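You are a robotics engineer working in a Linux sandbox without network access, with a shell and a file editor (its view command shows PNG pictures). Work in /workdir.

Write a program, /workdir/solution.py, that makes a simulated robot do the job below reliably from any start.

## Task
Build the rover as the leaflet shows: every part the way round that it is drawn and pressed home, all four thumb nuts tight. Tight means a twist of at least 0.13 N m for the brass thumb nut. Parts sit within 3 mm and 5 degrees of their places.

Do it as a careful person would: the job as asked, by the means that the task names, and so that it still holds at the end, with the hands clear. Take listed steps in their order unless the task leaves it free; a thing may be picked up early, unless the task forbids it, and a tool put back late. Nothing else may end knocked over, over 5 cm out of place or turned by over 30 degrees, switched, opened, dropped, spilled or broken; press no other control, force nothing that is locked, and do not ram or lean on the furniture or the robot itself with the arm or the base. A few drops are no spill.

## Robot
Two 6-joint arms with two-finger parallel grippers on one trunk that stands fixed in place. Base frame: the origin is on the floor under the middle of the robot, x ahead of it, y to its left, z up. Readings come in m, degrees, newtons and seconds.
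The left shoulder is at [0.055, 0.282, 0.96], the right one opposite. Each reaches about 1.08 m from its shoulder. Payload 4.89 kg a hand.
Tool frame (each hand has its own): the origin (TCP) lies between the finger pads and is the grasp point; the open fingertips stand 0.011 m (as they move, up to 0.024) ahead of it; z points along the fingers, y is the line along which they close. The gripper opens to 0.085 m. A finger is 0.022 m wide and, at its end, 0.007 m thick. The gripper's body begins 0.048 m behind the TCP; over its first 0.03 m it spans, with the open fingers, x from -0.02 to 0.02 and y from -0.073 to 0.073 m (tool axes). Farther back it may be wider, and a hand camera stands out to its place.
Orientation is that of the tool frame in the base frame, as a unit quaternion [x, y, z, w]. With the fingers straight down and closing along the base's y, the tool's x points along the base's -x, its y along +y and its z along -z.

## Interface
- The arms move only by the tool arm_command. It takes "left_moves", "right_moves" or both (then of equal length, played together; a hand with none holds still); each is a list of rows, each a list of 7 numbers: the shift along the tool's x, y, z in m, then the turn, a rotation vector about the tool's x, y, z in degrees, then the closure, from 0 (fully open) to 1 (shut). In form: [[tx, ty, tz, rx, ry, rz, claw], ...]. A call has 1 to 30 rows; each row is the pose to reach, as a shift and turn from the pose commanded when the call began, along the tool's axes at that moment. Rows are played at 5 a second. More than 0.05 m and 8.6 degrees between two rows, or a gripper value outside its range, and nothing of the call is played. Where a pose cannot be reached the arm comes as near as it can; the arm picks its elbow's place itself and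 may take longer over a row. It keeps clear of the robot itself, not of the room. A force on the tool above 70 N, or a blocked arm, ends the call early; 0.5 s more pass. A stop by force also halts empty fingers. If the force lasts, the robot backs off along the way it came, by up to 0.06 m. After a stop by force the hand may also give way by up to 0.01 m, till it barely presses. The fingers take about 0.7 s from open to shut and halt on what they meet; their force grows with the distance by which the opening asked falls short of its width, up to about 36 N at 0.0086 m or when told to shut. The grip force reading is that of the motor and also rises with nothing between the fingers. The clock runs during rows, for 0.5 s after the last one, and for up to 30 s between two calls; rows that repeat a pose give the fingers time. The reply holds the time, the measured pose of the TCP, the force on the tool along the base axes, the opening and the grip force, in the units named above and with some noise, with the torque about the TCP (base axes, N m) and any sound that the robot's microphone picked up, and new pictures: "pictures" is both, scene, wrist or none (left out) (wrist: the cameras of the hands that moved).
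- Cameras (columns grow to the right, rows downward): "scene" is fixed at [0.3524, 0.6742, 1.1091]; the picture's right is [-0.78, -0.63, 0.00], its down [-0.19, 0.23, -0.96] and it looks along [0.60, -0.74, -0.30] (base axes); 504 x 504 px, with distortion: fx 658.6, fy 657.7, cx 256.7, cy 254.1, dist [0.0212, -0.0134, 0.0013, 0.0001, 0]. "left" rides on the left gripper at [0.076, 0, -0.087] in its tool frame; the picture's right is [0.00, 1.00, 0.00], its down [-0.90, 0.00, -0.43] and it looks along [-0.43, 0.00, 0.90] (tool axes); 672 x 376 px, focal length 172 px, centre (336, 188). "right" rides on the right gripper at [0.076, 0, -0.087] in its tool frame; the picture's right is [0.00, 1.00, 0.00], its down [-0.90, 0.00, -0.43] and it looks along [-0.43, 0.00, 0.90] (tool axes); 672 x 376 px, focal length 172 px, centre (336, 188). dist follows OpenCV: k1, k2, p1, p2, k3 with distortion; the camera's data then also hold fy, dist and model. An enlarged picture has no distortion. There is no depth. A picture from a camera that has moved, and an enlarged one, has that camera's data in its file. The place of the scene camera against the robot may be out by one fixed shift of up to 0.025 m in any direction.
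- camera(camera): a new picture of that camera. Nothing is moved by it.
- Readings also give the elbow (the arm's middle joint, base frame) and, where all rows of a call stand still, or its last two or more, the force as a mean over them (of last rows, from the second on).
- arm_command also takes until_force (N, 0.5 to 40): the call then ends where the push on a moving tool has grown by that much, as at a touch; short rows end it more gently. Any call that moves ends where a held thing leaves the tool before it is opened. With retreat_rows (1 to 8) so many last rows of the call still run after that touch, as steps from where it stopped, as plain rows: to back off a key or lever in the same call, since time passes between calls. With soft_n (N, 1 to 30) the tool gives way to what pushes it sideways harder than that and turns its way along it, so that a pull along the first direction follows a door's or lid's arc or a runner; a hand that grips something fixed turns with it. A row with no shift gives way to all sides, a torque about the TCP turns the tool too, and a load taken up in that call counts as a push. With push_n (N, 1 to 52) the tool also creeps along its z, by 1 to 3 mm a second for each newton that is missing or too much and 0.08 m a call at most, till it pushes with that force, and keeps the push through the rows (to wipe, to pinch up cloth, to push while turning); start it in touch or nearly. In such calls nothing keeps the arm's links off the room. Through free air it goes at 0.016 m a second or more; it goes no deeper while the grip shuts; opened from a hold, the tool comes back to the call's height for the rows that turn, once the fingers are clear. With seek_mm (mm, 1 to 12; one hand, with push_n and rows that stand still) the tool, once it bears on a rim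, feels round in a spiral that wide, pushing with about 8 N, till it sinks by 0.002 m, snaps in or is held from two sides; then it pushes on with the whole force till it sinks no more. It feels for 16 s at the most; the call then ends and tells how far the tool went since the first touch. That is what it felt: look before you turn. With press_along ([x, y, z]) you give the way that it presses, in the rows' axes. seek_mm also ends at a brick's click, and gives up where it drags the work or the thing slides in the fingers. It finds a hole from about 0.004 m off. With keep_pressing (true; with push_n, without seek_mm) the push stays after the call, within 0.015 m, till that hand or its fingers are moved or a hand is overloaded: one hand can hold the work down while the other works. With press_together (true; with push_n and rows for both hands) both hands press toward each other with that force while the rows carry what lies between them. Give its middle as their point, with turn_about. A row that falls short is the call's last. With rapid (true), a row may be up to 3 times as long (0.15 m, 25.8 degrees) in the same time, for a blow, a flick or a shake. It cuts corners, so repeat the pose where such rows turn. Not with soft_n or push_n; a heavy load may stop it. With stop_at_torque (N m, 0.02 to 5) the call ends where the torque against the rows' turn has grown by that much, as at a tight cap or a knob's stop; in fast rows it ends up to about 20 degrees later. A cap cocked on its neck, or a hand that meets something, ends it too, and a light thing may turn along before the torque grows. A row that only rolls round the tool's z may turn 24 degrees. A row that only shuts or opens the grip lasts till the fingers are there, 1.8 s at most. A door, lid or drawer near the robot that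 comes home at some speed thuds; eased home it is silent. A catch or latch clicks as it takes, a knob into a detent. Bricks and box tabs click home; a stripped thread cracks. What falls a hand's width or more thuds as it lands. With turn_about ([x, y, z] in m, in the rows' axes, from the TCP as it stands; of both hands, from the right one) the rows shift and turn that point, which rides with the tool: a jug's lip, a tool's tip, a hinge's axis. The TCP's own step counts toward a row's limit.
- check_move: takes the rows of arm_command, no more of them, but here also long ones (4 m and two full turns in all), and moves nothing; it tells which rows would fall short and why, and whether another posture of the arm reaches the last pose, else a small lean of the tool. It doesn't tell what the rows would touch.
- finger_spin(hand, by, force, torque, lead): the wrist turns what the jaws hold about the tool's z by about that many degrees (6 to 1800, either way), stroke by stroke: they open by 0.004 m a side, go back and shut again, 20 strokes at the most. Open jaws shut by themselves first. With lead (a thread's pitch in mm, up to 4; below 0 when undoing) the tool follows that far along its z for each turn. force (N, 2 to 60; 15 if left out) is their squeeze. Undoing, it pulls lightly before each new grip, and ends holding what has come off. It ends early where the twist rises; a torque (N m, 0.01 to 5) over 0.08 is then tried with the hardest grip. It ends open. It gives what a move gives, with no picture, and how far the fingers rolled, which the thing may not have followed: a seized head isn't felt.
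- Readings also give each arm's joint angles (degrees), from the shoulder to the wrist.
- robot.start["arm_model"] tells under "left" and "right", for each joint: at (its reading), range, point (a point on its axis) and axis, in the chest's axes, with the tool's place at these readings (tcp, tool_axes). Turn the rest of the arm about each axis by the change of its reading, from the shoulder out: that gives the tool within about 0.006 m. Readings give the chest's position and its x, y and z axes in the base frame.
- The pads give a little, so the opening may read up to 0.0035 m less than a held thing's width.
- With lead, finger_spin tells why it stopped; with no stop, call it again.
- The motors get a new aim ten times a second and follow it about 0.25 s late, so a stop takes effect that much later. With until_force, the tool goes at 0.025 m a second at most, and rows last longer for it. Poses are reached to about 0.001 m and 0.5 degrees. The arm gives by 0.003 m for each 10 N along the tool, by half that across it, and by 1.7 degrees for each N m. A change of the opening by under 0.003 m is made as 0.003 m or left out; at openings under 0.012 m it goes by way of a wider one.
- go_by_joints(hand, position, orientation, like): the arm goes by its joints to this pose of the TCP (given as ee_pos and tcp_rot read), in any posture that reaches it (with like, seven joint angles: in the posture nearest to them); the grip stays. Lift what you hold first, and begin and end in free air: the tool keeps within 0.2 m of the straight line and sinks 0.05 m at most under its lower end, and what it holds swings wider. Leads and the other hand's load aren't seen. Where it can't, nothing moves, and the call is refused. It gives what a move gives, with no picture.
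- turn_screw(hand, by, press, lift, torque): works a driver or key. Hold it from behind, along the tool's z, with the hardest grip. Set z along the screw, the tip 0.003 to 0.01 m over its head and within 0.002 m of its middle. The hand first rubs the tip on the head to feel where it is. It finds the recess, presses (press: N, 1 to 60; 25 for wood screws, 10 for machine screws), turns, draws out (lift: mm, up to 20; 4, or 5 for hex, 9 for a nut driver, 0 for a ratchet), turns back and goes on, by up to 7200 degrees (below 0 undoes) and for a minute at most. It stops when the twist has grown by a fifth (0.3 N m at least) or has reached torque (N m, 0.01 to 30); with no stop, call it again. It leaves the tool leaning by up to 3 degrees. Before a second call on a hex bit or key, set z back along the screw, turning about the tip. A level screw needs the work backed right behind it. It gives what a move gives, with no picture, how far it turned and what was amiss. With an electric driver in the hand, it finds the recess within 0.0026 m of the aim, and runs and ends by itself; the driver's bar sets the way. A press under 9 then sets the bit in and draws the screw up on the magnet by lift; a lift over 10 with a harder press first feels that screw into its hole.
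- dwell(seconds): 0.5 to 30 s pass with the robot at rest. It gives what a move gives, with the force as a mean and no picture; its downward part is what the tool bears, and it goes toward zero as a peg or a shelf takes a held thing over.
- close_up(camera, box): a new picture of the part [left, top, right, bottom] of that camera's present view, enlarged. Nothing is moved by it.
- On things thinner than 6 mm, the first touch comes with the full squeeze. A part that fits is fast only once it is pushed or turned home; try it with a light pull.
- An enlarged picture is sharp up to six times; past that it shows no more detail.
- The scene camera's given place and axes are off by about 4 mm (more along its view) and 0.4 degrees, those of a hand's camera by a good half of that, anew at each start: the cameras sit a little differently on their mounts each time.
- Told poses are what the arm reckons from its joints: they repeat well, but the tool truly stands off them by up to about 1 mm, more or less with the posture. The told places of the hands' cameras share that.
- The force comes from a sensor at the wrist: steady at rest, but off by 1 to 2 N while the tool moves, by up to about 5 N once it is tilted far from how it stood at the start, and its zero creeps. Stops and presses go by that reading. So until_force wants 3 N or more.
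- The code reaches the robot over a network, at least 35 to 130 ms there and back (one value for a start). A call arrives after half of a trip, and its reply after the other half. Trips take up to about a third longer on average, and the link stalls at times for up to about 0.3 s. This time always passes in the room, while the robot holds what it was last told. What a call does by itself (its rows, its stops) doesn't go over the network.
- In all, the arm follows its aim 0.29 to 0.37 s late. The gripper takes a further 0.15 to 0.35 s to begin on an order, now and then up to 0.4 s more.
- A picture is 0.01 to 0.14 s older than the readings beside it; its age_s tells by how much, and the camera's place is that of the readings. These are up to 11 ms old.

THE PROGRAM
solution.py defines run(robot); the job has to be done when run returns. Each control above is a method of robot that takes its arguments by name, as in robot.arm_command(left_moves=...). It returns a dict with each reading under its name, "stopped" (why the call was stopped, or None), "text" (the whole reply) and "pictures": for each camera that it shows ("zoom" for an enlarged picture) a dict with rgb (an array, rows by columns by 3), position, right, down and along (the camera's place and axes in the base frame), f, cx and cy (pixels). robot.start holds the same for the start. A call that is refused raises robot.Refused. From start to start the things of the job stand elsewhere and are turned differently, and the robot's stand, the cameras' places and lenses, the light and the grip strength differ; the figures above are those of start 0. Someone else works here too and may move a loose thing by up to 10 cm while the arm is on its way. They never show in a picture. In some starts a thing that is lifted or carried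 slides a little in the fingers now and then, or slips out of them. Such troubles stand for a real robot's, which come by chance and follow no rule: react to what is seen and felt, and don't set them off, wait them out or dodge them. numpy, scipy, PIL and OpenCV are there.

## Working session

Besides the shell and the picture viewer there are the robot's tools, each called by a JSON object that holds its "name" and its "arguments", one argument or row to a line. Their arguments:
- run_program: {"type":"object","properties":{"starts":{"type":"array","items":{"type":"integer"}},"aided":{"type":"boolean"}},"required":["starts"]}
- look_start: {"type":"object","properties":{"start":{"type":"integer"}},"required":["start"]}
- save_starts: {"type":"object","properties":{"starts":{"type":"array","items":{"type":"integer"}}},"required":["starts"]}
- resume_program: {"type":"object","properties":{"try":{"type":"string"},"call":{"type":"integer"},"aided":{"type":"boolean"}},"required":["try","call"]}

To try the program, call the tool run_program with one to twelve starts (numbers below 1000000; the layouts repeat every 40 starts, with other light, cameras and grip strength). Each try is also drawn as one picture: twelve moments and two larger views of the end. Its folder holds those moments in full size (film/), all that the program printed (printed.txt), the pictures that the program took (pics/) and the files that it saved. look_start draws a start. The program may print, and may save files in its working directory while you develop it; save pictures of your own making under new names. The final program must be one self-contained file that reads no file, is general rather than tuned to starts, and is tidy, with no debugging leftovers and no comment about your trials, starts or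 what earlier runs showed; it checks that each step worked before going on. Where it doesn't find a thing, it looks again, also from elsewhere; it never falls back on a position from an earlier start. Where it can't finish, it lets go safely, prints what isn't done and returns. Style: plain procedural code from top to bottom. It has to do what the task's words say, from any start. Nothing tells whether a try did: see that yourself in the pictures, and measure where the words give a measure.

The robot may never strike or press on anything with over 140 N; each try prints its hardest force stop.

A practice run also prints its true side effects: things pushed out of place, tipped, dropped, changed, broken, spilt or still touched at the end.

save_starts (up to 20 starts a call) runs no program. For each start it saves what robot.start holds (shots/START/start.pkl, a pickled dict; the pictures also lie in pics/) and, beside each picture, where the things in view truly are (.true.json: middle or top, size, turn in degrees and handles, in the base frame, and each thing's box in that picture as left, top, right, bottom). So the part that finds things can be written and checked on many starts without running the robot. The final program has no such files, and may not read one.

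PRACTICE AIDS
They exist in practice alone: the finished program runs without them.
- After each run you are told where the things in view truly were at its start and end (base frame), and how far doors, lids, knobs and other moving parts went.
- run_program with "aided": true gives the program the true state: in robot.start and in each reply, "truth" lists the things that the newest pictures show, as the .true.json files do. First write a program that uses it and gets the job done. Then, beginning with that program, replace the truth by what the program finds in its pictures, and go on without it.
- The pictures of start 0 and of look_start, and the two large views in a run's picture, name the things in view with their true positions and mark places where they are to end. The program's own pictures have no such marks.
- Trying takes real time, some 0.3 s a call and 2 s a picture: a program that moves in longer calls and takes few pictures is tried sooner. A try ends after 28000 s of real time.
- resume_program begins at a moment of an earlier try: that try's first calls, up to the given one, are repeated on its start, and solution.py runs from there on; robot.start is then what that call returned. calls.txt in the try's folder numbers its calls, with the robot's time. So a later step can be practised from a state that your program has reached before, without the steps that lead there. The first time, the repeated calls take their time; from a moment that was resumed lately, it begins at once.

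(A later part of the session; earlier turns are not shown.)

```bash
cd /workdir && cat src/h_survey.py src/j_job.py
```

```text
# ---------------------------------------------------------------- keeping track of the things

BUILT = []  # kind and seat of each part that is in the rover


def of_kind(kind):
    return [thing for thing in THINGS if thing["kind"] == kind]


def rover():
    return of_kind("chassis")[0]


def centre(thing):
    return apply(thing["pose"], middle_of(thing["kind"]))


def besides(thing):
    return [other for other in THINGS if other is not thing]


def built_in():
    return [{"kind": kind, "pose": rover()["pose"] @ seat} for kind, seat in BUILT]


def still_loose(kind):
    return COUNT[kind] - [built for built, _ in BUILT].count(kind)


def behind(pictures, things):
    """The pictures, with these things counted among what may hide others."""
    return [{**picture, "blockers": picture["blockers"] + [(SHAPES[t["kind"]], t["pose"]) for t in things]} for picture in pictures]


def neighbours(thing):
    """The things near enough to hide some of a thing."""
    near = [t for t in besides(thing) if norm(centre(t) - centre(thing)) < size_of(t["kind"]) + size_of(thing["kind"]) + 0.02]
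    return [t for t in near if t["kind"] != "leaflet"]


def find_fixtures():
    """Finds the trays, the leaflet and the chassis from high up."""
    area = np.array([0.78, 0, 0.75]), np.array([0.3, 0.5])
    for x, y in ((0.7, 0.2), (0.62, 0.16), (0.74, 0.25)):
        travel(**{hand: placed(tool_down(0, 15), [x, y * SIDE[hand], 1.12]) for hand in HANDS})
        pictures = [picture_of(hand, [112, 0, 560, 251]) for hand in HANDS]
        for hand, picture in zip(HANDS, pictures):
            gains = balance(picture)
            GAINS[hand] += gains
            picture["rgb"] = balanced(picture["rgb"], gains)
        found = discover("tan tray", pictures, area, [], 1)
        if found:
            found.append(find_leaflet(found[0]["pose"], pictures))
            NOW["leaflet"] = ground_of(found[1:])
            for kind in ("white tray", "chassis"):
                found += discover(kind, pictures, area, found, 1)
        if len(found) == 4:
            THINGS[:] = found
            BENCH.update({"middle": (found[0]["pose"] + found[2]["pose"])[:3, 3] / 2, "half width": 0.6})
            return
    raise Trouble("the trays and the chassis were not found")


def calibrate_camera(hand):
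    """Finds how a camera sits on its mount, from views of the chassis all round."""
    pictures = views_of(hand, centre(rover()), 0.1, 3, 0.22)
    rover()["pose"] = settle_on("chassis", rover()["pose"], pictures[:1])["pose"]
    calibrate(hand, rover(), pictures)
    scores = [agreement(SHAPES["chassis"], rover()["pose"], [picture]) for picture in pictures]
    note("calibrated", hand, ps(CORRECTION[hand]), ps(rover()["pose"]), np.round(scores, 2))  #D
    if min(scores) < max(SURE["chassis"], 0.5 * max(scores)):
        CORRECTION[hand] = np.eye(4)
        raise Trouble("the chassis was not where it had been")


def station(hand, point, yaw):
    """A pose that has the camera as near over a point as the arm can."""
    for back in np.arange(0, 0.3, 0.005):
        pose = tool_down(yaw, min(12, 240 * back))
        pose = placed(pose, point - back * X - apply(pose, MOUNT[:3, 3]))
        if aloft(hand, [pose])[0] and posture(hand, pose)["stretch"] < 0.8:
            break
    return pose


def take_stock(offset=0.0):
    """Looks over the whole bench; keeps the things that are still in their places and finds the others anew."""
    CLAW.update(left=0.0, right=0.0)
    middle, pictures = BENCH["middle"], []
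    for y in (-0.15, 0, 0.15):
        spots = {hand: np.array([middle[0] + offset, middle[1] + y + SIDE[hand] * (0.25 + abs(offset) / 2), 1.07]) for hand in HANDS}
        travel(**{hand: station(hand, spots[hand], -90 * SIDE[hand]) for hand in HANDS})
        pictures += [panorama(hand) for hand in HANDS]
    area = middle + 0.015 * Z, np.array([0.22, 0.48]) + abs(offset)
    earlier = [thing for thing in THINGS if thing["kind"] not in LEVEL]
    THINGS[:] = [thing for thing in THINGS if thing["kind"] in LEVEL]
    for thing in THINGS:
        if "tray" in thing["kind"]:
            thing["pose"] = fit(SHAPES[thing["kind"]], thing["pose"], showing(pictures, centre(thing)), (8, 5, 3, 1.5), FLAT)
    found = [settle_on("chassis", rover()["pose"], pictures), *discover("chassis", pictures, area, [], 1)]
    rover()["pose"] = max(found, key=lambda thing: thing["score"])["pose"]
    keep("stock", "chassis", pictures, rover()["pose"], earlier=earlier)  #D
    note("rover in stock", ps(rover()["pose"]), np.round([thing["score"] for thing in found], 2))  #D
    for thing in earlier:
        again = settle_on(thing["kind"], thing["pose"], pictures, THINGS)
        if again["score"] > 1.1 * SURE[thing["kind"]] and not any(overlap(again, other) for other in THINGS + built_in()):
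            THINGS.append(again)
    for kind in LOOKS:
        if kind not in LEVEL and still_loose(kind) > len(of_kind(kind)):
            THINGS.extend(discover(kind, pictures, area, THINGS + built_in(), still_loose(kind) - len(of_kind(kind))))
    note("stock", *["%s %.0f" % (t["kind"][:3], 100 * t["score"]) for t in THINGS])  #D


def search(kind):
    """Looks closely for a part that may lie any way up: where it left the fingers, and on the rover."""
    for point in (NOW.get("lost at", BENCH["middle"]), centre(rover())):
        if not of_kind(kind):
            pictures = behind(views_of(nearer_hand(point), point, 0.11, 3, 0.24), [rover()])
            THINGS.extend(discover(kind, pictures, (point, 0.12), THINGS + built_in(), 1, tumbled=True))
            keep("search", kind, pictures, THINGS[-1]["pose"])  #D
    if not of_kind(kind):
        raise Trouble(f"the {kind} was not found")


def nearer_hand(point):
    return "left" if point[1] > 0 else "right"


def levelled(thing, pictures):
    """The thing, set exactly level if it is nearly so and the pictures allow it."""
    solids, pose = SHAPES[thing["kind"]], thing["pose"]
    up = max((sign * axis for axis in pose[:3, :3].T for sign in (-1, 1)), key=lambda axis: axis[2])
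    level = fit(solids, placed(swing(up, Z) @ pose, pose[:3, 3]), pictures, (1.5, 1), (5, 5, 5, 0.001, 0.001, 5))
    suits = angle(up, Z) < 9 and agreement(solids, level, pictures) > 0.96 * thing["score"]
    return level if suits else pose


def examine(thing):
    """Looks at a thing from two sides and puts its pose right."""
    kind, point, known = thing["kind"], centre(thing), besides(thing) + built_in()
    views = views_of(nearer_hand(point), point, size_of(kind) + 0.025, 2, max(0.2, 2.2 * size_of(kind)))
    pictures = behind(views, neighbours(thing))
    found = [settle_on(kind, thing["pose"], pictures, known)]
    if kind in ("nut", "bumper") or found[0]["score"] < 2 * SURE[kind]:
        found += discover(kind, pictures, (point, 0.03), known, 1)
    if kind not in LEVEL and max(candidate["score"] for candidate in found) < 1.7 * SURE[kind]:
        found += discover(kind, pictures, (point, 0.04), known, 1, tumbled=True)
    best = max(found, key=lambda candidate: candidate["score"])
    if kind in ("nut", "deck", "board", "battery"):
        best = right_way_round(best, pictures, known)
    note("examine", kind, ps(thing["pose"]), "->", ps(levelled(best, pictures)), np.round([f["score"] for f in found], 2))  #D
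    keep("examine", kind, pictures, best["pose"])  #D
    if best["score"] < SURE[kind]:
        THINGS[:] = THINGS if kind in LEVEL else besides(thing)
        raise Trouble(f"the {kind} is not where it was")
    thing.update(pose=levelled(best, pictures), score=best["score"])
    for other in neighbours(thing):
        if other is not rover():
            spread = (2, 2, 0.001, 0.001, 0.001, 0.5) if other["kind"] in LEVEL else (1.5, 1.5, 1.5, 1, 1, 1)
            other["pose"] = fit(SHAPES[other["kind"]], other["pose"], behind(views, [thing]), (3, 2, 1), spread)


# ---------------------------------------------------------------- the job

TRIES = 7


def add_to_rover(kind, seat):
    BUILT.append((kind, seat))
    SHAPES["chassis"] = chassis_shape() + [solid for kind, seat in BUILT for solid in moved(SHAPES[kind], seat)]
    corners_of.cache_clear()
    SOUNDS.clear()
    if kind == "deck":
        LOOKS["chassis"] = ("teal", (0, -8, 48), 55, [Z])


def get_bearings(failures):
    THINGS.clear()
    find_fixtures()
    for hand in HANDS:
        calibrate_camera(hand)
    take_stock()


def clear_away(thing, variety):
    """Takes a part off the building site."""
    examine(thing)
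    places = resting_places(thing["kind"], besides(thing), ground_of(besides(thing)))
    move = next_move(thing, places, THINGS, variety=variety) if places else None
    if not move:
        raise Trouble(f"the {thing['kind']} cannot be moved out of the way")
    note("clear away", thing["kind"], ps(move["to"]))  #D
    pick(thing, move)
    put_down(move["hand"], move["to"])


def place_chassis(failures):
    """Makes room to build and sets the chassis there."""
    chassis = rover()
    examine(chassis)
    sites, costs = building_sites(chassis, THINGS, 1.2 + failures**2)
    move = next_move(chassis, sites, THINGS, costs, failures)
    if not move:
        raise Trouble("there is no room to build")
    note("site", costs[:3], ps(move["to"]), move["cost"], move["width"])  #D
    BENCH["site"] = move["to"]
    for thing in [thing for thing in THINGS if in_the_way(thing, move["to"])]:
        clear_away(thing, failures)
    if abs(move["to"] - chassis["pose"]).max() > 1e-6:
        pick(chassis, move)
        put_down(move["hand"], move["to"])


def lies_in(thing, seat, depth):
    """Whether a part is in a seat already, if not yet home."""
    offs = [inv(rover()["pose"] @ seat) @ twin for twin in twins(thing["kind"], thing["pose"])]
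    return any(norm(off[:2, 3]) < 3 * MM and abs(off[2, 3]) < min(depth + 1, 7) * MM and norm(rotvec(off)) < 12 for off in offs)


def taken_seat(kind, seats, depth):
    """The seat, if any, in which an attempt has left a part."""
    point = centre(rover())
    pictures = views_of(nearer_hand(point), point, 0.1, 2, 0.24)
    rover()["pose"] = settle_on("chassis", rover()["pose"], pictures)["pose"]
    for seat in seats:
        guesses = [rover()["pose"] @ seat @ shift(0, 0, out * MM) for out in (0, 4)]
        best = max((settle_on(kind, guess, behind(pictures, [rover()])) for guess in guesses), key=lambda thing: thing["score"])
        note("in seat?", kind, ps(inv(guesses[0]) @ best["pose"]), "%.2f" % best["score"])  #D
        keep("seat", kind, pictures, best["pose"])  #D
        if best["score"] > 1.2 * SURE[kind] and lies_in(best, seat, depth):
            THINGS[:] = [thing for thing in THINGS if thing["kind"] != kind or norm(centre(thing) - centre(best)) > 0.01]
            return seat
    return None


def add_part(failures, kind, seats, depth):
    """Builds one more part of a kind into the rover, putting it down to take it anew where that is needed."""
    seats = [seat for seat in seats if not any(np.array_equal(seat, taken) for _, taken in BUILT)]
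    seat = taken_seat(kind, seats, depth) if failures else None
    if seat is not None:
        secure(nearer_hand(centre(rover())), kind, seat)
        return add_to_rover(kind, seat)
    search(kind)
    thing = of_kind(kind)[failures % len(of_kind(kind))]
    for _ in range(4):
        examine(thing)
        goals = [(seat, twin) for seat in seats[-2:] for twin in twins(kind, rover()["pose"] @ seat)]
        move = next_move(thing, [goal for _, goal in goals], THINGS, variety=failures)
        if not move:
            move = rough_move(thing, THINGS, failures)
            if move:
                note("rough", move["hand"], move["width"], move["cost"], ps(move["grasp"]))  #D
                pick(thing, move)
            break
        note("plan", move["hand"], "%.1f" % move["cost"], move["goal"], "tilts", [round(angle((move[k] @ move["grasp"])[:3, 2], -Z)) for k in ("from", "to")], ps(move["grasp"]))  #D
        pick(thing, move)
        if move["goal"] is not None:
            seat = goals[move["goal"]][0]
            mark("held", hand=move["hand"], goal=inv(rover()["pose"]) @ move["to"], seat=seat, depth=depth)  #D
            fit_part(move["hand"], inv(rover()["pose"]) @ move["to"], seat, depth)
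            return add_to_rover(kind, seat)
        put_down(move["hand"], move["to"])
        thing = THINGS[-1]
    raise Trouble(f"the {kind} cannot be brought to its seat from where it lay")


def empty_hands():
    for hand in HANDS:
        if HELD[hand]:
            set_aside(hand)


def persist(step, *arguments):
    """Does a step; after a mishap, lays down what is held, looks over the bench and does the step again."""
    for failures in range(TRIES):
        try:
            empty_hands()
            if failures and step is not get_bearings:
                take_stock((0, 0, 0, 0.08, -0.08)[failures % 5])
            return step(failures, *arguments)
        except Trouble as trouble:
            print("Mishap:", trouble)
            note("TROUBLE", trouble)  #D
            mark("trouble")  #D
    raise Trouble(f"it went wrong {TRIES} times")


def run(robot):
    NOW.update(robot.start, robot=robot, leaflet=ground_of([]))
    NOW["leaflet"] = ground_of(of_kind("leaflet"))  #D
    try:
        persist(get_bearings)
        persist(place_chassis)
        for kind, seats, depth in STEPS:
            while still_loose(kind):
                persist(add_part, kind, seats, depth)
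        print("The rover is built.")
    except Trouble as trouble:
        print(f"Stopped, as {trouble}. Not built in:", ", ".join(kind for kind, _, _ in STEPS if still_loose(kind)))
    try:
        empty_hands()
        travel()
    except Trouble as trouble:
        print("The hands are not clear:", trouble)
```

```bash
cd /workdir && cat src/i_handling.py
```

```text
# ---------------------------------------------------------------- picking up and putting down

HOVER = 0.035
PITCH, TIGHT, STROKE = 0.8, 0.19, 165  # the nuts' lead (mm) and torque (N m), and the wrist's roll either way (degrees)


def way_out(pose):
    """The most upward direction in which the fingers slide off what they hold."""
    return unit(Z - pose[:3, 1] * pose[2, 1])


def raised(pose, height=HOVER):
    return shift(*height * way_out(pose)) @ pose


def loose_width(pose, width, things):
    """How wide the fingers can stand round a width at a pose, among things."""
    ground = ground_of(things)
    return min(85, width + 2 * next((gap for gap in (7, 4.5) if crowding(ground, pose[None], width, gap)[0] < 4), 2.5))


def pick(thing, move):
    """Takes a thing as planned, after a last look from just above it."""
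    hand, kind, grasp, width = move["hand"], thing["kind"], move["grasp"], move["width"]
    loose = loose_width(move["from"] @ grasp, width, THINGS)
    CLAW[hand] = closure(loose)
    travel(**{hand: raised(move["from"] @ grasp)})
    pictures = behind([snap(hand, centre(thing), size_of(kind) + 0.01)], neighbours(thing))
    pose = fit(SHAPES[kind], move["from"], pictures, (2.5, 1.5, 1), (1.5, 1.5, 0.4, 0.1, 0.1, 1))
    score = agreement(SHAPES[kind], pose, pictures)
    note("pick", kind, hand, "width", width, loose, "last look", ps(shift(*(pose - move["from"])[:3, 3])), "%.2f" % score)  #D
    keep("pick", kind, pictures, pose)  #D
    if score < 0.7 * SURE[kind]:
        raise Trouble(f"the {kind} is not where it was")
    goal = pose @ grasp
    feel_along(hand, [raised(goal, 0.022), goal], 6)
    if norm((tool(hand) - goal)[:3, 3]) < 2.5 * MM:
        grip(hand, 0)
    off = inv(tool(hand)) @ goal
    note("gripped", ps(off), opening(hand))  #D
    if not (CLAW[hand] == 1 and -move["slack"] < opening(hand) - width < 2.5):
        grip(hand, max(loose, min(opening(hand) + 4, 85)))
        glide(hand, raised(tool(hand)))
        raise Trouble(f"the fingers missed the {kind}")
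    THINGS[:] = THINGS if kind == "chassis" else besides(thing)
    in_hand = shift(off[0, 3], 0, off[2, 3]) @ turn(Y, rotvec(off)[1]) @ inv(grasp)
    HELD[hand] = {"kind": kind, "pose": in_hand, "expected": in_hand, "width": opening(hand)}
    NOW["picked from"] = pose
    glide(hand, shift(0, 0, HOVER) @ tool(hand), 0.012)


def held_pose(hand):
    return tool(hand) @ HELD[hand]["pose"]


def check_hold(hand, others=()):
    """Looks how the part sits in the fingers, and whether it has slid in them."""
    load, grasp = HELD[hand], tool(hand)
    kind = load["kind"]
    solids = [{**solid, "colour": solid["colour"].replace("white", "steel")} for solid in SHAPES[kind]]  # the hand shades it
    pictures = behind([snap(hand, apply(held_pose(hand), middle_of(kind)), 0.8 * size_of(kind) + 0.008)], others)
    pose = fit(solids, grasp @ load["expected"], pictures, (3, 2, 1.2, 0.7), (0.5, 1.5, 0.2, 0.4, 0.8, 0.4), grasp)
    score = agreement(solids, pose, pictures)
    starts = [shift(0, 0, drop) @ grasp @ turn(Y, tip) @ load["expected"] for drop in (0, -0.004, -0.008) for tip in (0, -12, 12)]
    slid = [fit(solids, start, pictures, (5, 3, 1.5, 1), (4, 1.5, 4, 0.4, 12, 0.4), grasp) for start in starts]
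    slid_score, slid_pose = max(((agreement(solids, other, pictures), other) for other in slid), key=lambda entry: entry[0])
    note("hold", kind, ps(hand_change(grasp, pose, load)), "%.2f" % score, "slid", ps(hand_change(grasp, slid_pose, load)), "%.2f" % slid_score)  #D
    keep("hold", kind, pictures, pose, prior=grasp @ load["expected"], slid=slid_pose, tool=grasp)  #D
    has_slid = slid_score > 1.1 * score + 0.02
    if has_slid:
        pose, score, load["expected"] = slid_pose, slid_score, inv(grasp) @ slid_pose
    if score < 0.7 * SURE[kind]:
        raise Trouble(f"the {kind} has turned in the fingers")
    load["pose"] = inv(grasp) @ pose
    return has_slid


def release(hand):
    """Opens the fingers and lifts them off; returns the thing as it was left."""
    thing = {"kind": HELD[hand]["kind"], "pose": held_pose(hand), "score": 1.0}
    HELD[hand] = None
    others = besides(rover()) if thing["kind"] == "chassis" else THINGS
    grip(hand, loose_width(tool(hand), round(opening(hand)), others + [thing]))
    glide(hand, raised(tool(hand), 0.045), 0.012)
    return thing


def lower(hand, goal):
    """Lowers the held part onto a place and leaves it there."""
    target = goal @ inv(HELD[hand]["pose"])
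    feel_along(hand, [raised(target, height) for height in (0.018, 0.003, 0.0015, 0, -0.0015)], 8)
    note("put down", ps(shift(*(held_pose(hand) - goal)[:3, 3])))  #D
    thing = release(hand)
    if thing["kind"] == "chassis":
        rover().update(thing)
    else:
        THINGS.append(thing)


def put_down(hand, goal):
    travel(**{hand: raised(goal @ inv(HELD[hand]["pose"]), 0.025)})
    check_hold(hand)
    lower(hand, goal)


def set_aside(hand):
    """Lays the held part down, the way up that it is, wherever there is room."""
    load, ground = HELD[hand], ground_of(THINGS)
    goals = np.array(way_stations(load["kind"], THINGS, ground, [held_pose(hand)]) + [NOW["picked from"]])
    tools = goals @ inv(load["pose"])
    costs = strain(ground, hand, tools) + np.minimum(crowding(ground, tools, round(load["width"])), 10)
    costs[-1] += 15
    best = np.argmin(np.minimum(costs, 100) + norm(goals[:, :3, 3] - NOW["picked from"][:3, 3]) * 3)
    travel(**{hand: raised(tools[best], 0.04)})
    lower(hand, goals[best])


# ---------------------------------------------------------------- fitting parts into the rover

# Where the shut fingers press a part home (mm, in the rover's frame).
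PUSH_POINTS = {
    "battery": (0, -26, 34),
    "bumper": (0, 76, 36),
    "red motor": (36, -18, 39.5),
    "blue motor": (-36, -18, 39.5),
    "board": (0, -8, 61.5),
    "sensor": (0, 67.5, 76.4),
    "lamp": (0, -72, 75.6),
}
# Where the other hand may hold the rover down while a part is made fast.
HOLD_POINTS = {
    "bumper": [(0, -68, 17), (0, -38, 34)],
    "nut": [(x, y, 48) for x in (-26, 26) for y in (-48, 17)],
    "sensor": [(0, -72, 55)],
}


def find_rover(hand, seat, others=()):
    """Puts the rover's pose right by a look at one of its seats from where the hand is."""
    others = [{"kind": HELD[hand]["kind"], "pose": held_pose(hand)}] if HELD[hand] else others
    last = placed(rover()["pose"], [*rover()["pose"][:2, 3], TABLE])
    pictures = behind([snap(hand, apply(last, seat[:3, 3]), 0.06)], others)
    found = []
    for x, y in ((0, 0), (3, 0), (-3, 0), (0, 4), (0, -4), (9, 0), (-9, 0), (0, 9), (0, -9), (15, 0), (-15, 0)):
        if len(found) < 3 or max(score for score, _ in found) < 0.45:
            pose = fit(SHAPES["chassis"], last @ shift(x * MM, y * MM), pictures, (6, 3, 1.5, 1), (5, 5, 0.4, 0.15, 0.15, 3))
            found.append((agreement(SHAPES["chassis"], pose, pictures), pose))
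    score, pose = max(found, key=lambda entry: entry[0])
    note("rover", ps(pose), "%.2f" % score)  #D
    keep("rover", "chassis", pictures, pose, prior=rover()["pose"], others=list(others))  #D
    if score < (0.14 if norm((pose - last)[:3, 3]) < 2.5 * MM else 0.2):
        raise Trouble("the rover is not where it was")
    rover()["pose"] = placed(turn(Z, heading(pose[:3, 0])), pose[:3, 3])


def short_of(hand, goal, seat):
    """Where the held part is from its goal, along the seat's axes in mm."""
    return (rover()["pose"] @ seat)[:3, :3].T @ (held_pose(hand) - rover()["pose"] @ goal)[:3, 3] / MM


def press(hand, way, force, count=6, aside=np.zeros(3), **options):
    """Pushes against a direction with a force for so many rows, drifting aside meanwhile."""
    spin = tool(hand)[:3, :3]
    steps = [shift(*share * aside @ spin) for share in np.linspace(0, 1, count)]
    return act(hand, steps, push_n=force, press_along=(-way @ spin).tolist(), **options)


def line_up(hand, goal, seat, gap):
    """The tool's pose that has the held part so far out of its seat."""
    return rover()["pose"] @ shift(*gap * seat[:3, 2]) @ goal @ inv(HELD[hand]["pose"])


def aim(hand, goal, seat):
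    """Looks at the held part and at its seat, and sees that the hand can still bring them together."""
    slid = check_hold(hand, [rover()])
    find_rover(hand, seat)
    ground, last = ground_of(THINGS), line_up(hand, goal, seat, 0.003)[None]
    if slid and strain(ground, hand, last, 1.0)[0] + crowding(ground, last, round(HELD[hand]["width"]), 0)[0] == np.inf:
        raise Trouble(f"the {HELD[hand]['kind']} cannot be put in as it is held")


def bring_to(hand, goal, seat, gap):
    """Carries the held part to a gap before its seat, looking at the rover before it comes near."""
    top = apply(rover()["pose"], corners_of("chassis"))[:, 2].max()
    low = line_up(hand, goal, seat, gap)
    height = max(0.005, top + 0.008 - foot(HELD[hand]["kind"], low @ HELD[hand]["pose"]))
    travel(**{hand: shift(0, 0, height) @ low})
    aim(hand, goal, seat)
    low = line_up(hand, goal, seat, gap)
    over = placed(low, [*low[:2, 3], tool(hand)[2, 3]])
    play({hand: sweep(hand, tool(hand), over, 0.01, 3) + sweep(hand, over, low, 0.015)})
    if height > 0.015 or angle(over[:3, 2], tool(hand)[:3, 2]) > 3:
        aim(hand, goal, seat)
    note("lined up", short_of(hand, goal, seat))  #D


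def slide_in(hand, goal, seat, depth):
    """Feels the held part into its seat, as far as it goes lightly."""
    kind, gap = HELD[hand]["kind"], (depth + 5) * MM
    bring_to(hand, goal, seat, gap)
    for _ in range(2):
        way = (rover()["pose"] @ seat)[:3, 2]
        feel_along(hand, [line_up(hand, goal, seat, out) for out in np.linspace(gap - 0.002, max(-0.5 * MM, gap - 0.016), 5)], 12)
        if kind == "wheel":
            find_rover(hand, seat)
        note("went in", short_of(hand, goal, seat), NOW[hand + "_wrist_force"])  #D
        if short_of(hand, goal, seat)[2] > depth - 2.5 and kind != "wheel":
            press(hand, way, 10, seek_mm=3)
            note("sought", short_of(hand, goal, seat), NOW[hand + "_wrist_force"])  #D
        left = short_of(hand, goal, seat)[2]
        if left <= depth - 2.5:
            if left > 5 and kind != "wheel":
                feel_along(hand, [shift(*-way * (left + 0.5) * MM) @ tool(hand)], 12)
            return way
        glide(hand, line_up(hand, goal, seat, gap))
        aim(hand, goal, seat)
    raise Trouble(f"the {kind} did not go in")


def easiest(poses, width, hands=HANDS):
    """The hand and the pose, among these in the rover's frame, that are the least awkward."""
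    tools, ground = rover()["pose"] @ np.array(poses), ground_of(THINGS)
    room = crowding(ground, shift(0, 0, 0.006) @ tools, width, 0)
    costs = [strain(ground, hand, tools) + np.minimum(room, 20) + norm((tool(hand) - tools[0])[:3, 3]) * 3 for hand in hands]
    rolls = [abs(posture(hand, tools)["roll"] - roll(hand)) / 200 for hand in hands]
    hand, index = np.unravel_index(np.argmin(np.add(costs, rolls)), np.shape(costs))
    note("easiest", hands[hand], room[index], costs[hand][index])  #D
    return hands[hand], poses[index]


def steadying(kind, point):
    """The hand that can hold the rover down while the other works from above at a point, and its pose."""
    ground, working = ground_of(THINGS), shift(*point) @ DOWN
    spots = apply(rover()["pose"], np.array(HOLD_POINTS[kind]) * MM)
    leans = [tool_down(yaw, lean, toward) for yaw in range(0, 360, 30) for lean in (20, 32, 44) for toward in range(0, 360, 30)]
    tools = np.array([placed(lean, spot) @ shift(0, 0, -fingertip(0) * MM) for spot in spots for lean in leans])
    points = (apply(tools, np.vstack(gripper_points(0, 0))[::3]) - point) / MM
    room = (norm(points[..., :2]) - np.interp(points[..., 2], [2, 17, 62, 72], [28, 50, 68, 102])).min(1)
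    costs = np.where(room > 15, 100 / np.maximum(room, 1), np.inf) + (angle(tools[:, :3, 2], -Z) / 40) ** 2
    costs[costs < np.inf] += crowding(ground, shift(0, 0, 0.012) @ tools[costs < np.inf], 0, 0)
    totals = []
    for hand in HANDS:
        joints, others = posture(hand, tools)["joints"], posture(OTHER[hand], working)["joints"]
        apart = SIDE[hand] * (joints[..., 1, None] - others[:, 1])
        both = strain(ground, hand, tools) + strain(ground, OTHER[hand], working[None])
        totals.append(costs + both + np.maximum(0.2 - apart.min((1, 2)), 0) / 0.02)
    hand, index = np.unravel_index(np.argmin(totals), np.shape(totals))
    note("steadying", HANDS[hand], "room %.0f" % room[index], "tilt %.0f" % angle(tools[index, :3, 2], -Z), np.min(totals, 1))  #D
    if totals[hand][index] == np.inf:
        raise Trouble("the rover cannot be held down")
    return HANDS[hand], tools[index]


def hold_down(kind, point, force):
    """Sets one hand on the rover to keep it from tipping or turning; returns the hand that is free to work."""
    helper, pose = steadying(kind, apply(rover()["pose"], point))
    CLAW[helper] = 1.0
    travel(**{helper: shift(0, 0, 0.02) @ pose})
    feel_along(helper, [shift(0, 0, -0.002) @ pose], 5)
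    press(helper, Z, force, keep_pressing=True)
    note("holding", ps(placed(tool(helper) @ inv(pose), (tool(helper) - pose)[:3, 3])))  #D
    return OTHER[helper]


def come_over(hand, pose, kind, seat):
    """Takes the working hand over a pose in the rover's frame and looks, while the other hand holds on if it has to."""
    travel(**{hand: shift(0, 0, 0.03) @ rover()["pose"] @ pose}, **{OTHER[hand]: None} if kind in HOLD_POINTS else {})
    find_rover(hand, seat, [{"kind": kind, "pose": rover()["pose"] @ seat}])


def let_up(hand):
    """Lifts off the hand that held the rover down while this one worked."""
    glide(OTHER[hand], shift(0, 0, 0.04) @ tool(OTHER[hand]), 0.012)
    travel(**{hand: None})


def caught():
    return SOUNDS[-1:] == ["snap"]


def push_home(kind, seat):
    """Presses a part home with the shut fingers, giving way sideways so that it does not jam in its socket."""
    point = (np.array(PUSH_POINTS[kind]) + fingertip(0) * Z) * MM
    hands = [hold_down(kind, point, 24)] if kind in HOLD_POINTS else HANDS
    hand, pose = easiest([placed(tool_down(yaw), point) for yaw in range(0, 360, 180 if kind == "sensor" else 30)], 0, hands)
    CLAW[hand] = 1.0
    come_over(hand, pose, kind, seat)
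    unloaded = force_on(hand)
    feel_along(hand, [shift(0, 0, height) @ rover()["pose"] @ pose for height in (0.02, 0.001)], 8)
    press(hand, Z, 42, 10)
    for _ in range(3):
        note("pushed", ps(placed(tool(hand) @ inv(rover()["pose"] @ pose), (tool(hand) - rover()["pose"] @ pose)[:3, 3])), force_on(hand) - unloaded, force_on(OTHER[hand]))  #D
        if not caught() and kind != "battery":
            press(hand, Z, 44, 10, np.clip(force_on(hand) - unloaded, -10, 10) * [1, 1, 0] * 0.3 * MM)
    glide(hand, shift(0, 0, 0.06) @ tool(hand))
    if kind in HOLD_POINTS:
        let_up(hand)
    return hand


def pinch_home(seat):
    """Squeezes a wheel onto its motor, with one finger on the hub and one behind the motor."""
    side = np.sign(seat[0, 3])
    poses = np.array([shift(side * 0.056, -0.006, (24.5 + fingertip(45)) * MM) @ tool_down(yaw) for yaw in (-90, 90)])
    hand, pose = easiest(poses, 56)
    CLAW[hand] = closure(57)
    travel(**{hand: shift(0, 0, 0.045) @ rover()["pose"] @ pose})
    find_rover(hand, seat)
    feel_along(hand, [shift(0, 0, height) @ rover()["pose"] @ pose for height in (0.036, 0)], 8)
    note("pinch at", ps(inv(rover()["pose"] @ pose) @ tool(hand)))  #D
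    if norm((tool(hand) - rover()["pose"] @ pose)[:3, 3]) < 4 * MM:
        grip(hand, 0)
    note("pinched", opening(hand), NOW[hand + "_gripper_force"])  #D
    grip(hand, 57)
    glide(hand, shift(0, 0, 0.05) @ tool(hand), 0.012)
    return hand


def spin(hand, width, to, about=STILL, **options):
    """Sets the fingers to a width, then rolls the wrist to an angle about a nut's axis, following the thread."""
    CLAW[hand], axis = closure(width), about[:3, 2]
    angles = np.linspace(0, to - roll(hand), int(abs(to - roll(hand)) / 24) + 2)
    steps = [[*(axis * PITCH * MM * a / 360).tolist(), *(axis * a).tolist(), CLAW[hand]] for a in angles]
    return ask("arm_command", pictures="none", rapid=True, turn_about=about[:3, 3].tolist(), **{hand + "_moves": steps}, **options)


def wound_back(hand, pose):
    """The turn about the vertical after which a tool at a pose has a full stroke before it."""
    return turn(Z, posture(hand, pose)["roll"] + STROKE)


def screw_on(hand, goal, seat):
    """Sets the held nut on its post and starts it on the thread."""
    goal = goal @ wound_back(hand, line_up(hand, goal, seat, 0))
    bring_to(hand, goal, seat, 0.01)
    stroke = np.array([line_up(hand, goal @ turn(Z, spun), seat, 0) for spun in range(0, 360, 30)])
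    if posture(hand, stroke)["stretch"].max() > 0.813 or angle(stroke[0, :3, 2], -Z) > 20:
        raise Trouble("the nut sits askew in the fingers")
    feel_along(hand, [line_up(hand, goal, seat, out * MM) for out in (8, 6, 4, 2, 0.5)], 6)
    note("nut on", short_of(hand, goal, seat), NOW[hand + "_wrist_force"], ps(HELD[hand]["pose"]))  #D
    if not 1.5 < short_of(hand, goal, seat)[2] < 7.5:
        raise Trouble("the nut did not meet its thread")
    spin(hand, 0, STROKE, HELD[hand]["pose"] @ DOWN, stop_at_torque=0.15)
    note("nut started", short_of(hand, goal, seat), NOW[hand + "_wrist_force"])  #D


def comes_off(hand, seat):
    """Pulls lightly at a nut, and keeps it in the hand if it is not on its thread."""
    nut, before = inv(tool(hand)) @ rover()["pose"] @ seat, tool(hand)
    grip(hand, 0)
    if opening(hand) > 17 and not feel_along(hand, [shift(0, 0, 0.015) @ before], 6):
        HELD[hand] = {"kind": "nut", "pose": nut, "expected": nut, "width": opening(hand)}
    return bool(HELD[hand])


def tighten(seat):
    """Turns a nut till it stops two strokes in a row, while the other hand holds the rover down."""
    grasp = shift(0, 0, (fingertip(20) + 4.5) * MM) @ DOWN
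    hand = hold_down("nut", (seat @ grasp)[:3, 3], 14)
    grasp = seat @ wound_back(hand, rover()["pose"] @ seat @ grasp) @ grasp
    CLAW[hand] = closure(32)
    come_over(hand, grasp, "nut", seat)
    feel_along(hand, [shift(0, 0, height) @ rover()["pose"] @ grasp for height in (0.02, 0)], 6)
    note("at nut", ps(inv(rover()["pose"] @ grasp) @ tool(hand)))  #D
    stops = 0
    for _ in range(11):
        begun = roll(hand)
        stops = stops + 1 if spin(hand, 0, min(begun + 70 if stops else STROKE, STROKE), stop_at_torque=TIGHT) else 0
        note("stroke", ps(tool(hand)), round(begun), round(roll(hand)), NOW[hand + "_gripper_force"], NOW[OTHER[hand] + "_wrist_force"])  #D
        if stops == 2 or opening(hand) < 17:
            break
        spin(hand, 29, min(roll(hand), STROKE - 70) if stops else -STROKE)
    if stops == 2 or not comes_off(hand, seat):
        grip(hand, 30)
    glide(hand, shift(0, 0, 0.045) @ tool(hand), 0.012)
    let_up(hand)
    if stops < 2:
        raise Trouble("the nut did not get tight")
    return hand


def check_seated(hand, kind, seat):
    """Looks whether a part sits in its seat."""
    find_rover(hand, seat, [{"kind": kind, "pose": rover()["pose"] @ seat}])
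    home = rover()["pose"] @ seat
    pictures = behind([snap(hand, apply(home, middle_of(kind)), size_of(kind))], [rover()])
    pose = fit(SHAPES[kind], home, pictures, (3, 1.5, 1), (0.4, 0.4, 3, 2, 2, 0.5), home)
    score, off = agreement(SHAPES[kind], pose, pictures), inv(home) @ pose
    note("seated", ps(off), "%.2f" % score, SOUNDS)  #D
    keep("seated", kind, pictures, pose, prior=home)  #D
    if not caught() and (score < 0.7 * SURE[kind] or off[2, 3] > 2.5 * MM):
        raise Trouble(f"the {kind} is not home")


def secure(hand, kind, seat):
    """Makes a part that is in its seat fast: a nut is tightened, and a part with a catch pressed till that is heard."""
    if kind in HOLD_POINTS:
        find_rover(hand, seat, [{"kind": kind, "pose": rover()["pose"] @ seat}])
    if kind == "nut":
        hand = tighten(seat)
    elif kind == "battery":
        hand = push_home(kind, seat)
    elif kind not in ("spacer", "deck"):
        for _ in range(3):
            if not caught():
                hand = pinch_home(seat) if kind == "wheel" else push_home(kind, seat)
        if not caught():
            print(f"The catch of the {kind} was not heard to take.")
    check_seated(hand, kind, seat)


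def fit_part(hand, goal, seat, depth):
    """Puts the held part into its seat."""
    kind = HELD[hand]["kind"]
    SOUNDS.clear()
    if kind == "nut":
        screw_on(hand, goal, seat)
    else:
        way = slide_in(hand, goal, seat, depth)
        if kind in PUSH_POINTS and kind not in HOLD_POINTS:
            press(hand, way, 35, 8)
            note("pressed at", ps(inv(rover()["pose"]) @ tool(hand)))  #D
            press(hand, way, 2, 4)
        note("pressed", short_of(hand, goal, seat), NOW[hand + "_wrist_force"])  #D
    release(hand)
    secure(hand, kind, seat)
```

```bash
cd /workdir && cat dev/t10.py dev/kv.py dev/core.py dev/wrap.py dev/build.py dev/ed.py dev/lg.sh dev/p1.py dev/p2.py dev/p5.py; ls runs | tail -30
```

```text
from kv import *
for run in sorted(glob.glob('/workdir/runs/02[3-9]*/keep.pkl')):
    for k in kept(run.split('/')[-2]+'/'):
        if k['tag']=='examine' and k['kind'] in ('nut','deck'):
            P=setup(k); known=[t for t in THINGS if t['kind'] in LEVEL]
            t=settle_on(k['kind'],k['pose'],P,known); print(run.split('/')[-2][4:],k['call'],k['kind'],'%.2f'%t['score'],end=' '); r=right_way_round(t,P,known)
            if r is not t: print('   FLIPPED',ps(r['pose']),r['score'])
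print('stations')
for i in (7,12,14,21,25,26,27,28,38):
    W=pickle.load(open(f'../tmp/w{i}.pkl','rb'))['things']; P=stations(i)[2:]
    for h in HANDS: CORRECTION[h]=np.eye(4)
    T=tposes(i)
    for t in W:
        if t['kind']=='nut':
            tt=min((x for x in T if x[0]=='nut'),key=lambda x:norm((x[1]-t['pose'])[:2,3])); print(i,'true tilt',tt[2],end=' '); right_way_round(t,showing(P,centre(t)),W)
from core import *
def kept(run):
    out=[]
    with open(glob.glob(f'/workdir/runs/{run}*')[0]+'/keep.pkl' if not run.endswith('/') else f'/workdir/runs/{run}keep.pkl','rb') as f:
        while True:
            try: out.append(pickle.load(f))
            except EOFError: return out
def setup(k):
    CORRECTION.update(k['corr']); THINGS[:]=k['things']; HELD.update(k['held'])
    SHAPES['chassis']=chassis_shape()+[s for kk,t in k['built'] for s in moved(SHAPES[kk],t)]; corners_of.cache_clear()
    return [{**p,'rgb':cv2.imdecode(p['jpg'],1).astype(np.float32),'blockers':[(gripper_shape(p['open']),p['camera']@inv(MOUNT))]} for p in k['pictures']]
def show(ks,cols=3,scale=0.66,edges=True):
    ims=[]
    for k in ks:
        for p in setup(k):
            im=draw(p,[(SHAPES[k['kind']],k['pose'])] if edges and k['pose'] is not None else []).copy(); cv2.putText(im,'%s %s c%d'%(k['tag'],k['kind'],k['call']),(5,20),0,0.7,(255,0,255),2); ims.append(im)
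    mont(ims,'/workdir/tmp/a.png',cols,scale)
if __name__=='__main__':
    K=kept(sys.argv[1]+'/'); a,b=int(sys.argv[2]),int(sys.argv[3]); tags=sys.argv[4].split(',') if len(sys.argv)>4 else None
    show([k for k in K if a<=k['call']<=b and (not tags or k['tag'] in tags)])
import sys,glob,pickle,time,json,os
os.environ.setdefault('OMP_NUM_THREADS','1');os.environ.setdefault('OPENBLAS_NUM_THREADS','1')
sys.path.insert(0,'/workdir'); sys.path.insert(0,'/workdir/dev')
for _f in sorted(glob.glob('/workdir/src/*.py')): exec(compile(open(_f).read(),_f,'exec'))
cv2.setNumThreads(1)
from mont import mont
from data import load
from tools_truth import truth
np.set_printoptions(suppress=True,precision=2,linewidth=160)
def at(x,y,z,yaw=0,rx=0,ry=0): return shift(x,y,z)@turn(Z,yaw)@turn(X,rx)@turn(Y,ry)
def conv(p,hand=None,opening=85):
    T=np.eye(4); T[:3,0]=p['right'];T[:3,1]=p['down'];T[:3,2]=p['along'];T[:3,3]=p['position']
    u,s,vt=np.linalg.svd(T[:3,:3]); T[:3,:3]=u@vt
    op=int(round(p['opening']*1e3)) if 'opening' in p else opening
    return dict(camera=T,hand=hand or p['hand'],f=p['f'],centre=np.array([p['cx'],p['cy']]),rgb=cv2.GaussianBlur(p['rgb'].astype(np.float32),(0,0),0.7),blockers=[(gripper_shape(op),T@inv(MOUNT))])
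def draw(p,items,k=1.0,crop=None,gain=1.0):
    sp=[edges_in(p,s,T,3/k)['spots'] for s,T in items]; im=np.clip(p['rgb']*gain,0,255).astype(np.uint8); lo=np.zeros(2)
    if crop is not None and len(sp[0]):
        lo=np.maximum(sp[0].min(0)-crop,0).astype(int); hi=(sp[0].max(0)+crop).astype(int); im=im[lo[1]:hi[1],lo[0]:hi[0]]
    im=cv2.resize(im,None,fx=k,fy=k,interpolation=cv2.INTER_CUBIC)
    for uv in sp:
      for u,v in ((uv-lo)*k).astype(int):
        if 0<=v<im.shape[0] and 0<=u<im.shape[1]: im[v,u]=(0,255,0)
    return im
def ps(T): return '%s %s'%(np.round(T[:3,3]*1e3,1),np.round(Rotation.from_matrix(T[:3,:3]).as_euler('ZXY',degrees=True),2))
import warnings; warnings.filterwarnings('ignore',message='Gimbal')
def tiles(i):
    run=[r for r in sorted(glob.glob(f'/workdir/runs/*_start{i}')) if 6<=int(r.split('/')[-1][:3])<=9][0]
    ps=[load(f) for f in sorted(glob.glob(run+'/pics/*zoom.png'))]
    hands=['right','left']+[('right','left')[(k//4)%2] for k in range(24)]
    return [conv(p,h) for p,h in zip(ps,hands)]
def tposes(i):
    out=[]
    for t in truth(i):
        n=t['name']; c=np.array(t['centre']); y=t['yaw']
        for key,kind,dz in (('chassis','chassis',26.5),('battery','battery',8.5),('deck','deck',7),('red-ended','red motor',11),('blue-ended','blue motor',11),('spacer','spacer',0),('nut','nut',5.5),('bumper','bumper',3),('wheel','wheel',0)):
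            if key in n: out.append((kind,at(*c,y+180)@shift(0,0,-dz*MM),t['tilt']))
    return out
def stations(i):
    f=f'/workdir/tmp/st{i}.pkl'
    run=[r for r in sorted(glob.glob(f'/workdir/runs/*_start{i}')) if 6<=int(r.split('/')[-1][:3])<=9][0]
    ps=[load(f) for f in sorted(glob.glob(run+'/pics/*zoom.png'))]
    out=[conv(ps[0],'right'),conv(ps[1],'left')]
    for k in range(6):
        ts=sorted(ps[2+4*k:6+4*k],key=lambda t:(-round(t['cy']),-round(t['cx'])))
        a,b,c,d=[t['rgb'].astype(np.float32) for t in ts]
        def join(a,b,ax):
            g=np.sqrt(np.median((a.take(-1,ax)+1)/(b.take(0,ax)+1))); return np.concatenate([a/g,b*g],ax)
        out.append(conv({**ts[0],'rgb':join(join(a,b,1),join(c,d,1),0)},('right','left')[k%2]))
    for p in out[:2]:
        g=balance(p)
        for q in out:
            if q['hand']==p['hand']: q['rgb']=balanced(q['rgb'],g)
    return out

def note(*a): print(*a)
def keep(*a,**k): pass


# ================= development only
import time, pickle, base64, traceback, warnings
warnings.filterwarnings('ignore',message='Gimbal')
np.set_printoptions(suppress=True,precision=2,linewidth=200)
DEV={'calls':CALLS0,'pics':[],'keep':[],'log':open('log.txt','w'),'t0':time.time()}
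def ps(T): return '%s %s'%(np.round(T[:3,3]*1e3,1),np.round(Rotation.from_matrix(T[:3,:3]).as_euler('ZXY',degrees=True),1))
def hand_change(g,pose,load):
    a=inv(g)@pose; return placed(a@inv(load['expected']),(a-load['expected'])[:3,3])
def note(*a):
    print('%4.0f c%d'%(NOW.get('t',0),DEV['calls']),*a,file=DEV['log'],flush=True)
def keep(tag,kind,pictures,pose,**kw):
    small=[{**{k:v for k,v in p.items() if k not in('rgb','blockers')},'jpg':cv2.imencode('.png',np.clip(p['rgb'],0,255).astype(np.uint8))[1],'open':round(opening(p['hand']))} for p in pictures]
    with open('keep.pkl','ab') as f: pickle.dump(dict(tag=tag,kind=kind,pictures=small,pose=pose,call=DEV['calls'],built=list(BUILT),things=[dict(t) for t in THINGS],held={h:dict(v) if v else None for h,v in HELD.items()},corr=dict(CORRECTION),**kw),f)
def mark(name,**kw):
    if RESYNC:
        for h in HANDS:
            if norm((tool(h)-PARKING[h])[:3,3])>0.03 and name!='trouble': ask('go_by_joints',hand=h,position=list(NOW[h+'_ee_pos']),orientation=list(NOW[h+'_tcp_rot']),like=list(NOW[h+'_joint angles']))
    state=dict(things=THINGS,built=BUILT,claw=CLAW,held=HELD,gains=GAINS,corr=CORRECTION,extra=kw,bench=BENCH,lost=NOW.get('lost at'))
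    pickle.dump(state,open('state_%d.pkl'%DEV['calls'],'wb')); note('=== MARK',name,'cpu %.0f real %.0f'%(time.process_time(),time.time()-DEV['t0']))
class Spy:
    def __init__(s,r): s.r=r; s.start=r.start; s.Refused=r.Refused
    def __getattr__(s,n):
        def call(**k):
            try: o=getattr(s.r,n)(**k)
            except Exception as e: note('REFUSED',n,e); raise
            DEV['calls']+=1
            if n not in('close_up','check_move','camera'):
                hs=[h for h in HANDS if h+'_moves' in k or k.get('hand')==h]
                extra=[l for l in o['text'].split('\n') if l and not l.startswith(('t:','left_','right_','chest','left joints','right joints'))]
                if n=='go_by_joints': return o
                if extra or o['stopped'] or n!='arm_command' or len(k)>len(hs)+1+('rapid' in k)+('turn_about' in k):
                    print('%4.0f c%d   >'%(o['t'],DEV['calls']),n[:6].replace('arm_co',''),{a:(len(b) if 'moves' in a else np.round(b,2).tolist() if a=='press_along' else b) for a,b in k.items() if a not in('pictures','turn_about','press_along')},*['F%s T%s o%.1f'%(o[h+'_wrist_force'],o[h+'_torque'],o[h+'_opening']*1e3) for h in hs],re.sub(r'; the commanded pose[^|]*| \((left|right) hand\)|: the (force on the tool changed by as much as was|torque grew by the amount) asked','',' | '.join(extra)),file=DEV['log'],flush=True)
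            return o
        return call
real_run=run
real_persist=persist
def persist(step,*a):
    if step is get_bearings and THINGS or step is place_chassis and (BUILT or rover().get('placed')): return
    real_persist(step,*a)
    if step is place_chassis: rover()['placed']=True
    mark(a[0].split()[0] if a else step.__name__)
def run(robot):
    extra={}
    if STATE:
        s=pickle.loads(base64.b64decode(STATE)); THINGS[:]=s['things']; CLAW.update(s['claw']); HELD.update(s['held']); GAINS.update(s['gains']); CORRECTION.update(s['corr']); extra=s['extra']; BENCH.update(s['bench'])
        if s['lost'] is not None: NOW['lost at']=s['lost']
        for k,t in s['built']: add_to_rover(k,t)
    try:
        if 'experiment' in globals():
            NOW.update(robot.start,robot=Spy(robot),leaflet=ground_of(of_kind('leaflet'))); experiment(**extra)
        else: real_run(Spy(robot))
    except Exception:
        note(traceback.format_exc()); print(traceback.format_exc()[-300:])
    note('END cpu %.0f real %.0f'%(time.process_time(),time.time()-DEV['t0']))
"""build.py final | dev [state.pkl [experiment.py]]"""
import sys,glob,base64,re
src=''.join(open(f).read() for f in sorted(glob.glob('/workdir/src/*.py')))
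if sys.argv[1]=='final':
    src=''.join(l for l in src.splitlines(True) if not l.rstrip().endswith('#D'))
else:
    st=sys.argv[2] if len(sys.argv)>2 and sys.argv[2]!='-' else None
    src+='\nSTATE=%r\nCALLS0=%d\n'%(base64.b64encode(open(st,'rb').read()).decode() if st else '',int(re.search(r'state_(\d+)',st).group(1)) if st else 0)
    src+='RESYNC=%r\n'%(sys.argv[1]=='sync')+open('/workdir/dev/wrap.py').read()
    if len(sys.argv)>3: src+='\n'+open(sys.argv[3]).read()
compile(src,'solution.py','exec')
open('/workdir/solution.py','w').write(src)
def sub(p, a, b, new):
    s=open(p).read(); i=s.index(a); j=s.index(b,i) if b else len(s); open(p,'w').write(s[:i]+new+s[j:])
def rep(p, a, b):
    s=open(p).read(); assert s.count(a)==1,(s.count(a),a); open(p,'w').write(s.replace(a,b))
#!/bin/bash
# lg.sh run from to : compact log
awk -v a=$2 -v b=$3 '{c=substr($2,2)+0} c>=a && c<=b' runs/$1/log.txt | grep -v "stroke\|'stop_at_torque': 0.19} .* o[0-9.]* $\|=== MARK held\|=== MARK trouble\|in seat? .* 0\.0[0-9]$" | sed "s/'\(left\|right\)_moves'/\1/g; s/'//g; s/until_force/uf/; s/  */ /g" | cut -c1-${4:-190}
from core import *
import core
LAST=[]
core.note=lambda *a:LAST.extend(a)
BASE=list(SHAPES['chassis'])
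def clear(W,m):
    BENCH['site']=m['to']; s=''
    for t in [t for t in W if in_the_way(t,m['to'])]:
        o=[x for x in W if x is not t]; pl=resting_places(t['kind'],o,ground_of(o)); mm=next_move(t,pl,W) if pl else None
        s+=' [%s %s]'%(t['kind'],'%.0f'%mm['cost'] if mm else 'NONE')
        if mm: t['pose']=mm['to']
    return s
def sim(i,say=True):
    SHAPES['chassis']=list(BASE); corners_of.cache_clear()
    W=pickle.load(open(f'../tmp/w{i}.pkl','rb'))['things']; ch=[t for t in W if t['kind']=='chassis'][0]; t0=time.time()
    BENCH.update({'middle':np.mean([t['pose'][:3,3] for t in W if 'tray' in t['kind']],0),'half width':0.6})
    for t in W:
        if t['kind'] not in LEVEL and t['kind']!='deck':
            f=floor_at(W,t['pose'][:3,3]); d=f-foot(t['kind'],t['pose'])
            if abs(d)<.004 or d>0: t['pose']=shift(0,0,d)@t['pose']
    BENCH['site']=np.eye(4); G,c=building_sites(ch,W,1.2); m=next_move(ch,G,W,c); s='%d: site %.1f '%(i,c[0])
    if m is None: s+='CHASSIS STUCK'
    else:
        s+='%s%.1f %s y%.0f'%(m['hand'][0],m['cost'],np.round(m['to'][:2,3]*1e3),heading(m['to'][:,1]))+' w%d'%m['width']+clear(W,m); ch['pose']=m['to']
    for kind,seats,_ in STEPS:
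        seats=list(seats); s+=' |'+kind[:3]
        for t in [t for t in W if t['kind']==kind]:
            for k in range(5):
                goals=[(j,p) for j,st in list(enumerate(seats))[-2:] for p in twins(kind,ch['pose']@st)]
                m=next_move(t,[p for j,p in goals],W)
                if m is None: s+=' NONE'; j=0; break
                tl=lambda P:angle((P@m['grasp'])[:3,2],-Z)
                s+=' %s%.0f'%(m['hand'][0].upper(),m['cost'])+('(%.0f/%.0f)'%(tl(m['from']),tl(m['to'])) if max(tl(m['from']),tl(m['to']))>12 else '')+('' if m['goal'] is not None else '>')
                t['pose']=m['to']
                if m['goal'] is not None: j=goals[m['goal']][0]; break
            else: s+=' LOOP'; j=0
            if kind in HOLD_POINTS:
                THINGS[:]=[x for x in W if x is not t]
                pt=seats[j][:3,3]+0.028*Z if kind=='nut' else (np.array(PUSH_POINTS[kind])+fingertip(0)*Z)*MM
                LAST.clear()
                try: steadying(kind,apply(ch['pose'],pt)); s+='{%s%.0f}'%(LAST[1][0],LAST[-1].min()) if LAST[-1].min()>6 or kind!='nut' else ''
                except Trouble: s+=' UNSTEADY'
            W[:]=[x for x in W if x is not t]; SHAPES['chassis']+=moved(SHAPES[kind],seats.pop(j)); corners_of.cache_clear()
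    print(s,'%.0fs'%(time.time()-t0),flush=True)
if __name__=='__main__':
    t0=time.time(); print({k:len(grasps_for(k)[0]) for k in GRIPS},time.time()-t0,[len(p) for p in gripper_points(20,2.5)])
    for i in sys.argv[1:]: sim(int(i))
from p1 import *
def world(i,upto):
    SHAPES['chassis']=list(BASE); corners_of.cache_clear()
    W=pickle.load(open(f'../tmp/w{i}.pkl','rb'))['things']; ch=[t for t in W if t['kind']=='chassis'][0]
    BENCH.update({'middle':np.mean([t['pose'][:3,3] for t in W if 'tray' in t['kind']],0),'half width':0.6})
    for t in W:
        if t['kind'] not in LEVEL and t['kind']!='deck':
            f=floor_at(W,t['pose'][:3,3]); d=f-foot(t['kind'],t['pose'])
            if abs(d)<.004 or d>0: t['pose']=shift(0,0,d)@t['pose']
    if upto=='chassis': return W,ch
    BENCH['site']=np.eye(4); G,c=building_sites(ch,W,1.2); m=next_move(ch,G,W,c)
    if m: clear(W,m); ch['pose']=m['to']
    for kind,seats,_ in STEPS:
        if kind==upto: return W,ch,[t for t in W if t['kind']==kind][0],[p for st in seats for p in twins(kind,ch['pose']@st)]
        W[:]=[x for x in W if x['kind']!=kind]
        for s in seats: SHAPES['chassis']+=moved(SHAPES[kind],s)
        corners_of.cache_clear()
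def diag(i,kind):
    W,ch,t,goals=world(i,kind); others=[o for o in W if o is not t]; g=ground_of(others); grasps,widths,poor=grasps_for(kind)
    tk=hold_costs(kind,twins(kind,t['pose']),g,45).min(0); lv=hold_costs(kind,goals,g,30).min(0)
    st=way_stations(kind,others,g,[swing(up,Z) for up in RESTS.get(kind,[Z])]); ho=hold_costs(kind,st,g,45)
    print(i,kind,'mid',BENCH['middle'][:2],ps(t['pose']),'rover',ps(ch['pose']),'take',(tk<np.inf).sum(1),'leave',(lv<np.inf).sum(1),'stations',len(st),'st->goal',((ho+lv)<np.inf).any((1,2)).sum(),'start->st',((ho+tk)<np.inf).any((1,2)).sum())
    return W,ch,t,goals
if __name__=='__main__':
    for i in sys.argv[2:]: diag(int(i),sys.argv[1])
from p2 import *
def why(i,kind):
    W,ch,t,goals=world(i,kind); g=ground_of([o for o in W if o is not t]); grasps,widths,poor=grasps_for(kind)
    tools=(np.array(twins(kind,t['pose']))[:,None]@grasps); w=np.broadcast_to(widths,tools.shape[:2]).ravel(); tools=tools.reshape(-1,4,4)
    fair=(angle(tools[:,:3,2],-Z)<61)&(abs(tools[:,2,1])<0.6)
    for ww in sorted(set(widths)):
        T=tools[fair&(w==ww)]
        if not len(T): print(i,kind,ww,'none fair'); continue
        st=np.array([(strain(g,h,T)<np.inf)&(strain(g,h,shift(0,0,.04)@T,.8)<np.inf) for h in HANDS]); tips,rest=gripper_points(ww,2.5)
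        a=clearance(g,T,tips,2.0); b=clearance(g,T,rest); ok=st.any(0); fr=(a>1.2)&(b>3.5)
        print(i,kind,ww,'fair',len(T),'reach',st.sum(1),'tips ok',(a>1.2).sum(),'rest ok',(b>3.5).sum(),'best tips among reach',a[ok].max() if ok.any() else None,'min stretch among free',[np.round(posture(h,T[fr])['stretch'].min(),3) for h in HANDS] if fr.any() else None,'y',T[0,:3,1])
for a in sys.argv[1:]: why(int(a.split(':')[1]),a.split(':')[0])
011_start34
012_start34
013_start34
014_start34
015_start34
016_start34
017_start34
018_start34
019_start34
020_start34
021_start1
021_start34
022_start2
022_start34
022_start4
022_start6
023_start34
024_start34
025_start34
026_start34
027_start34
028_start34
029_start40
029_start47
029_start52
029_start55
030_start65
030_start67
030_start71
030_start73
```

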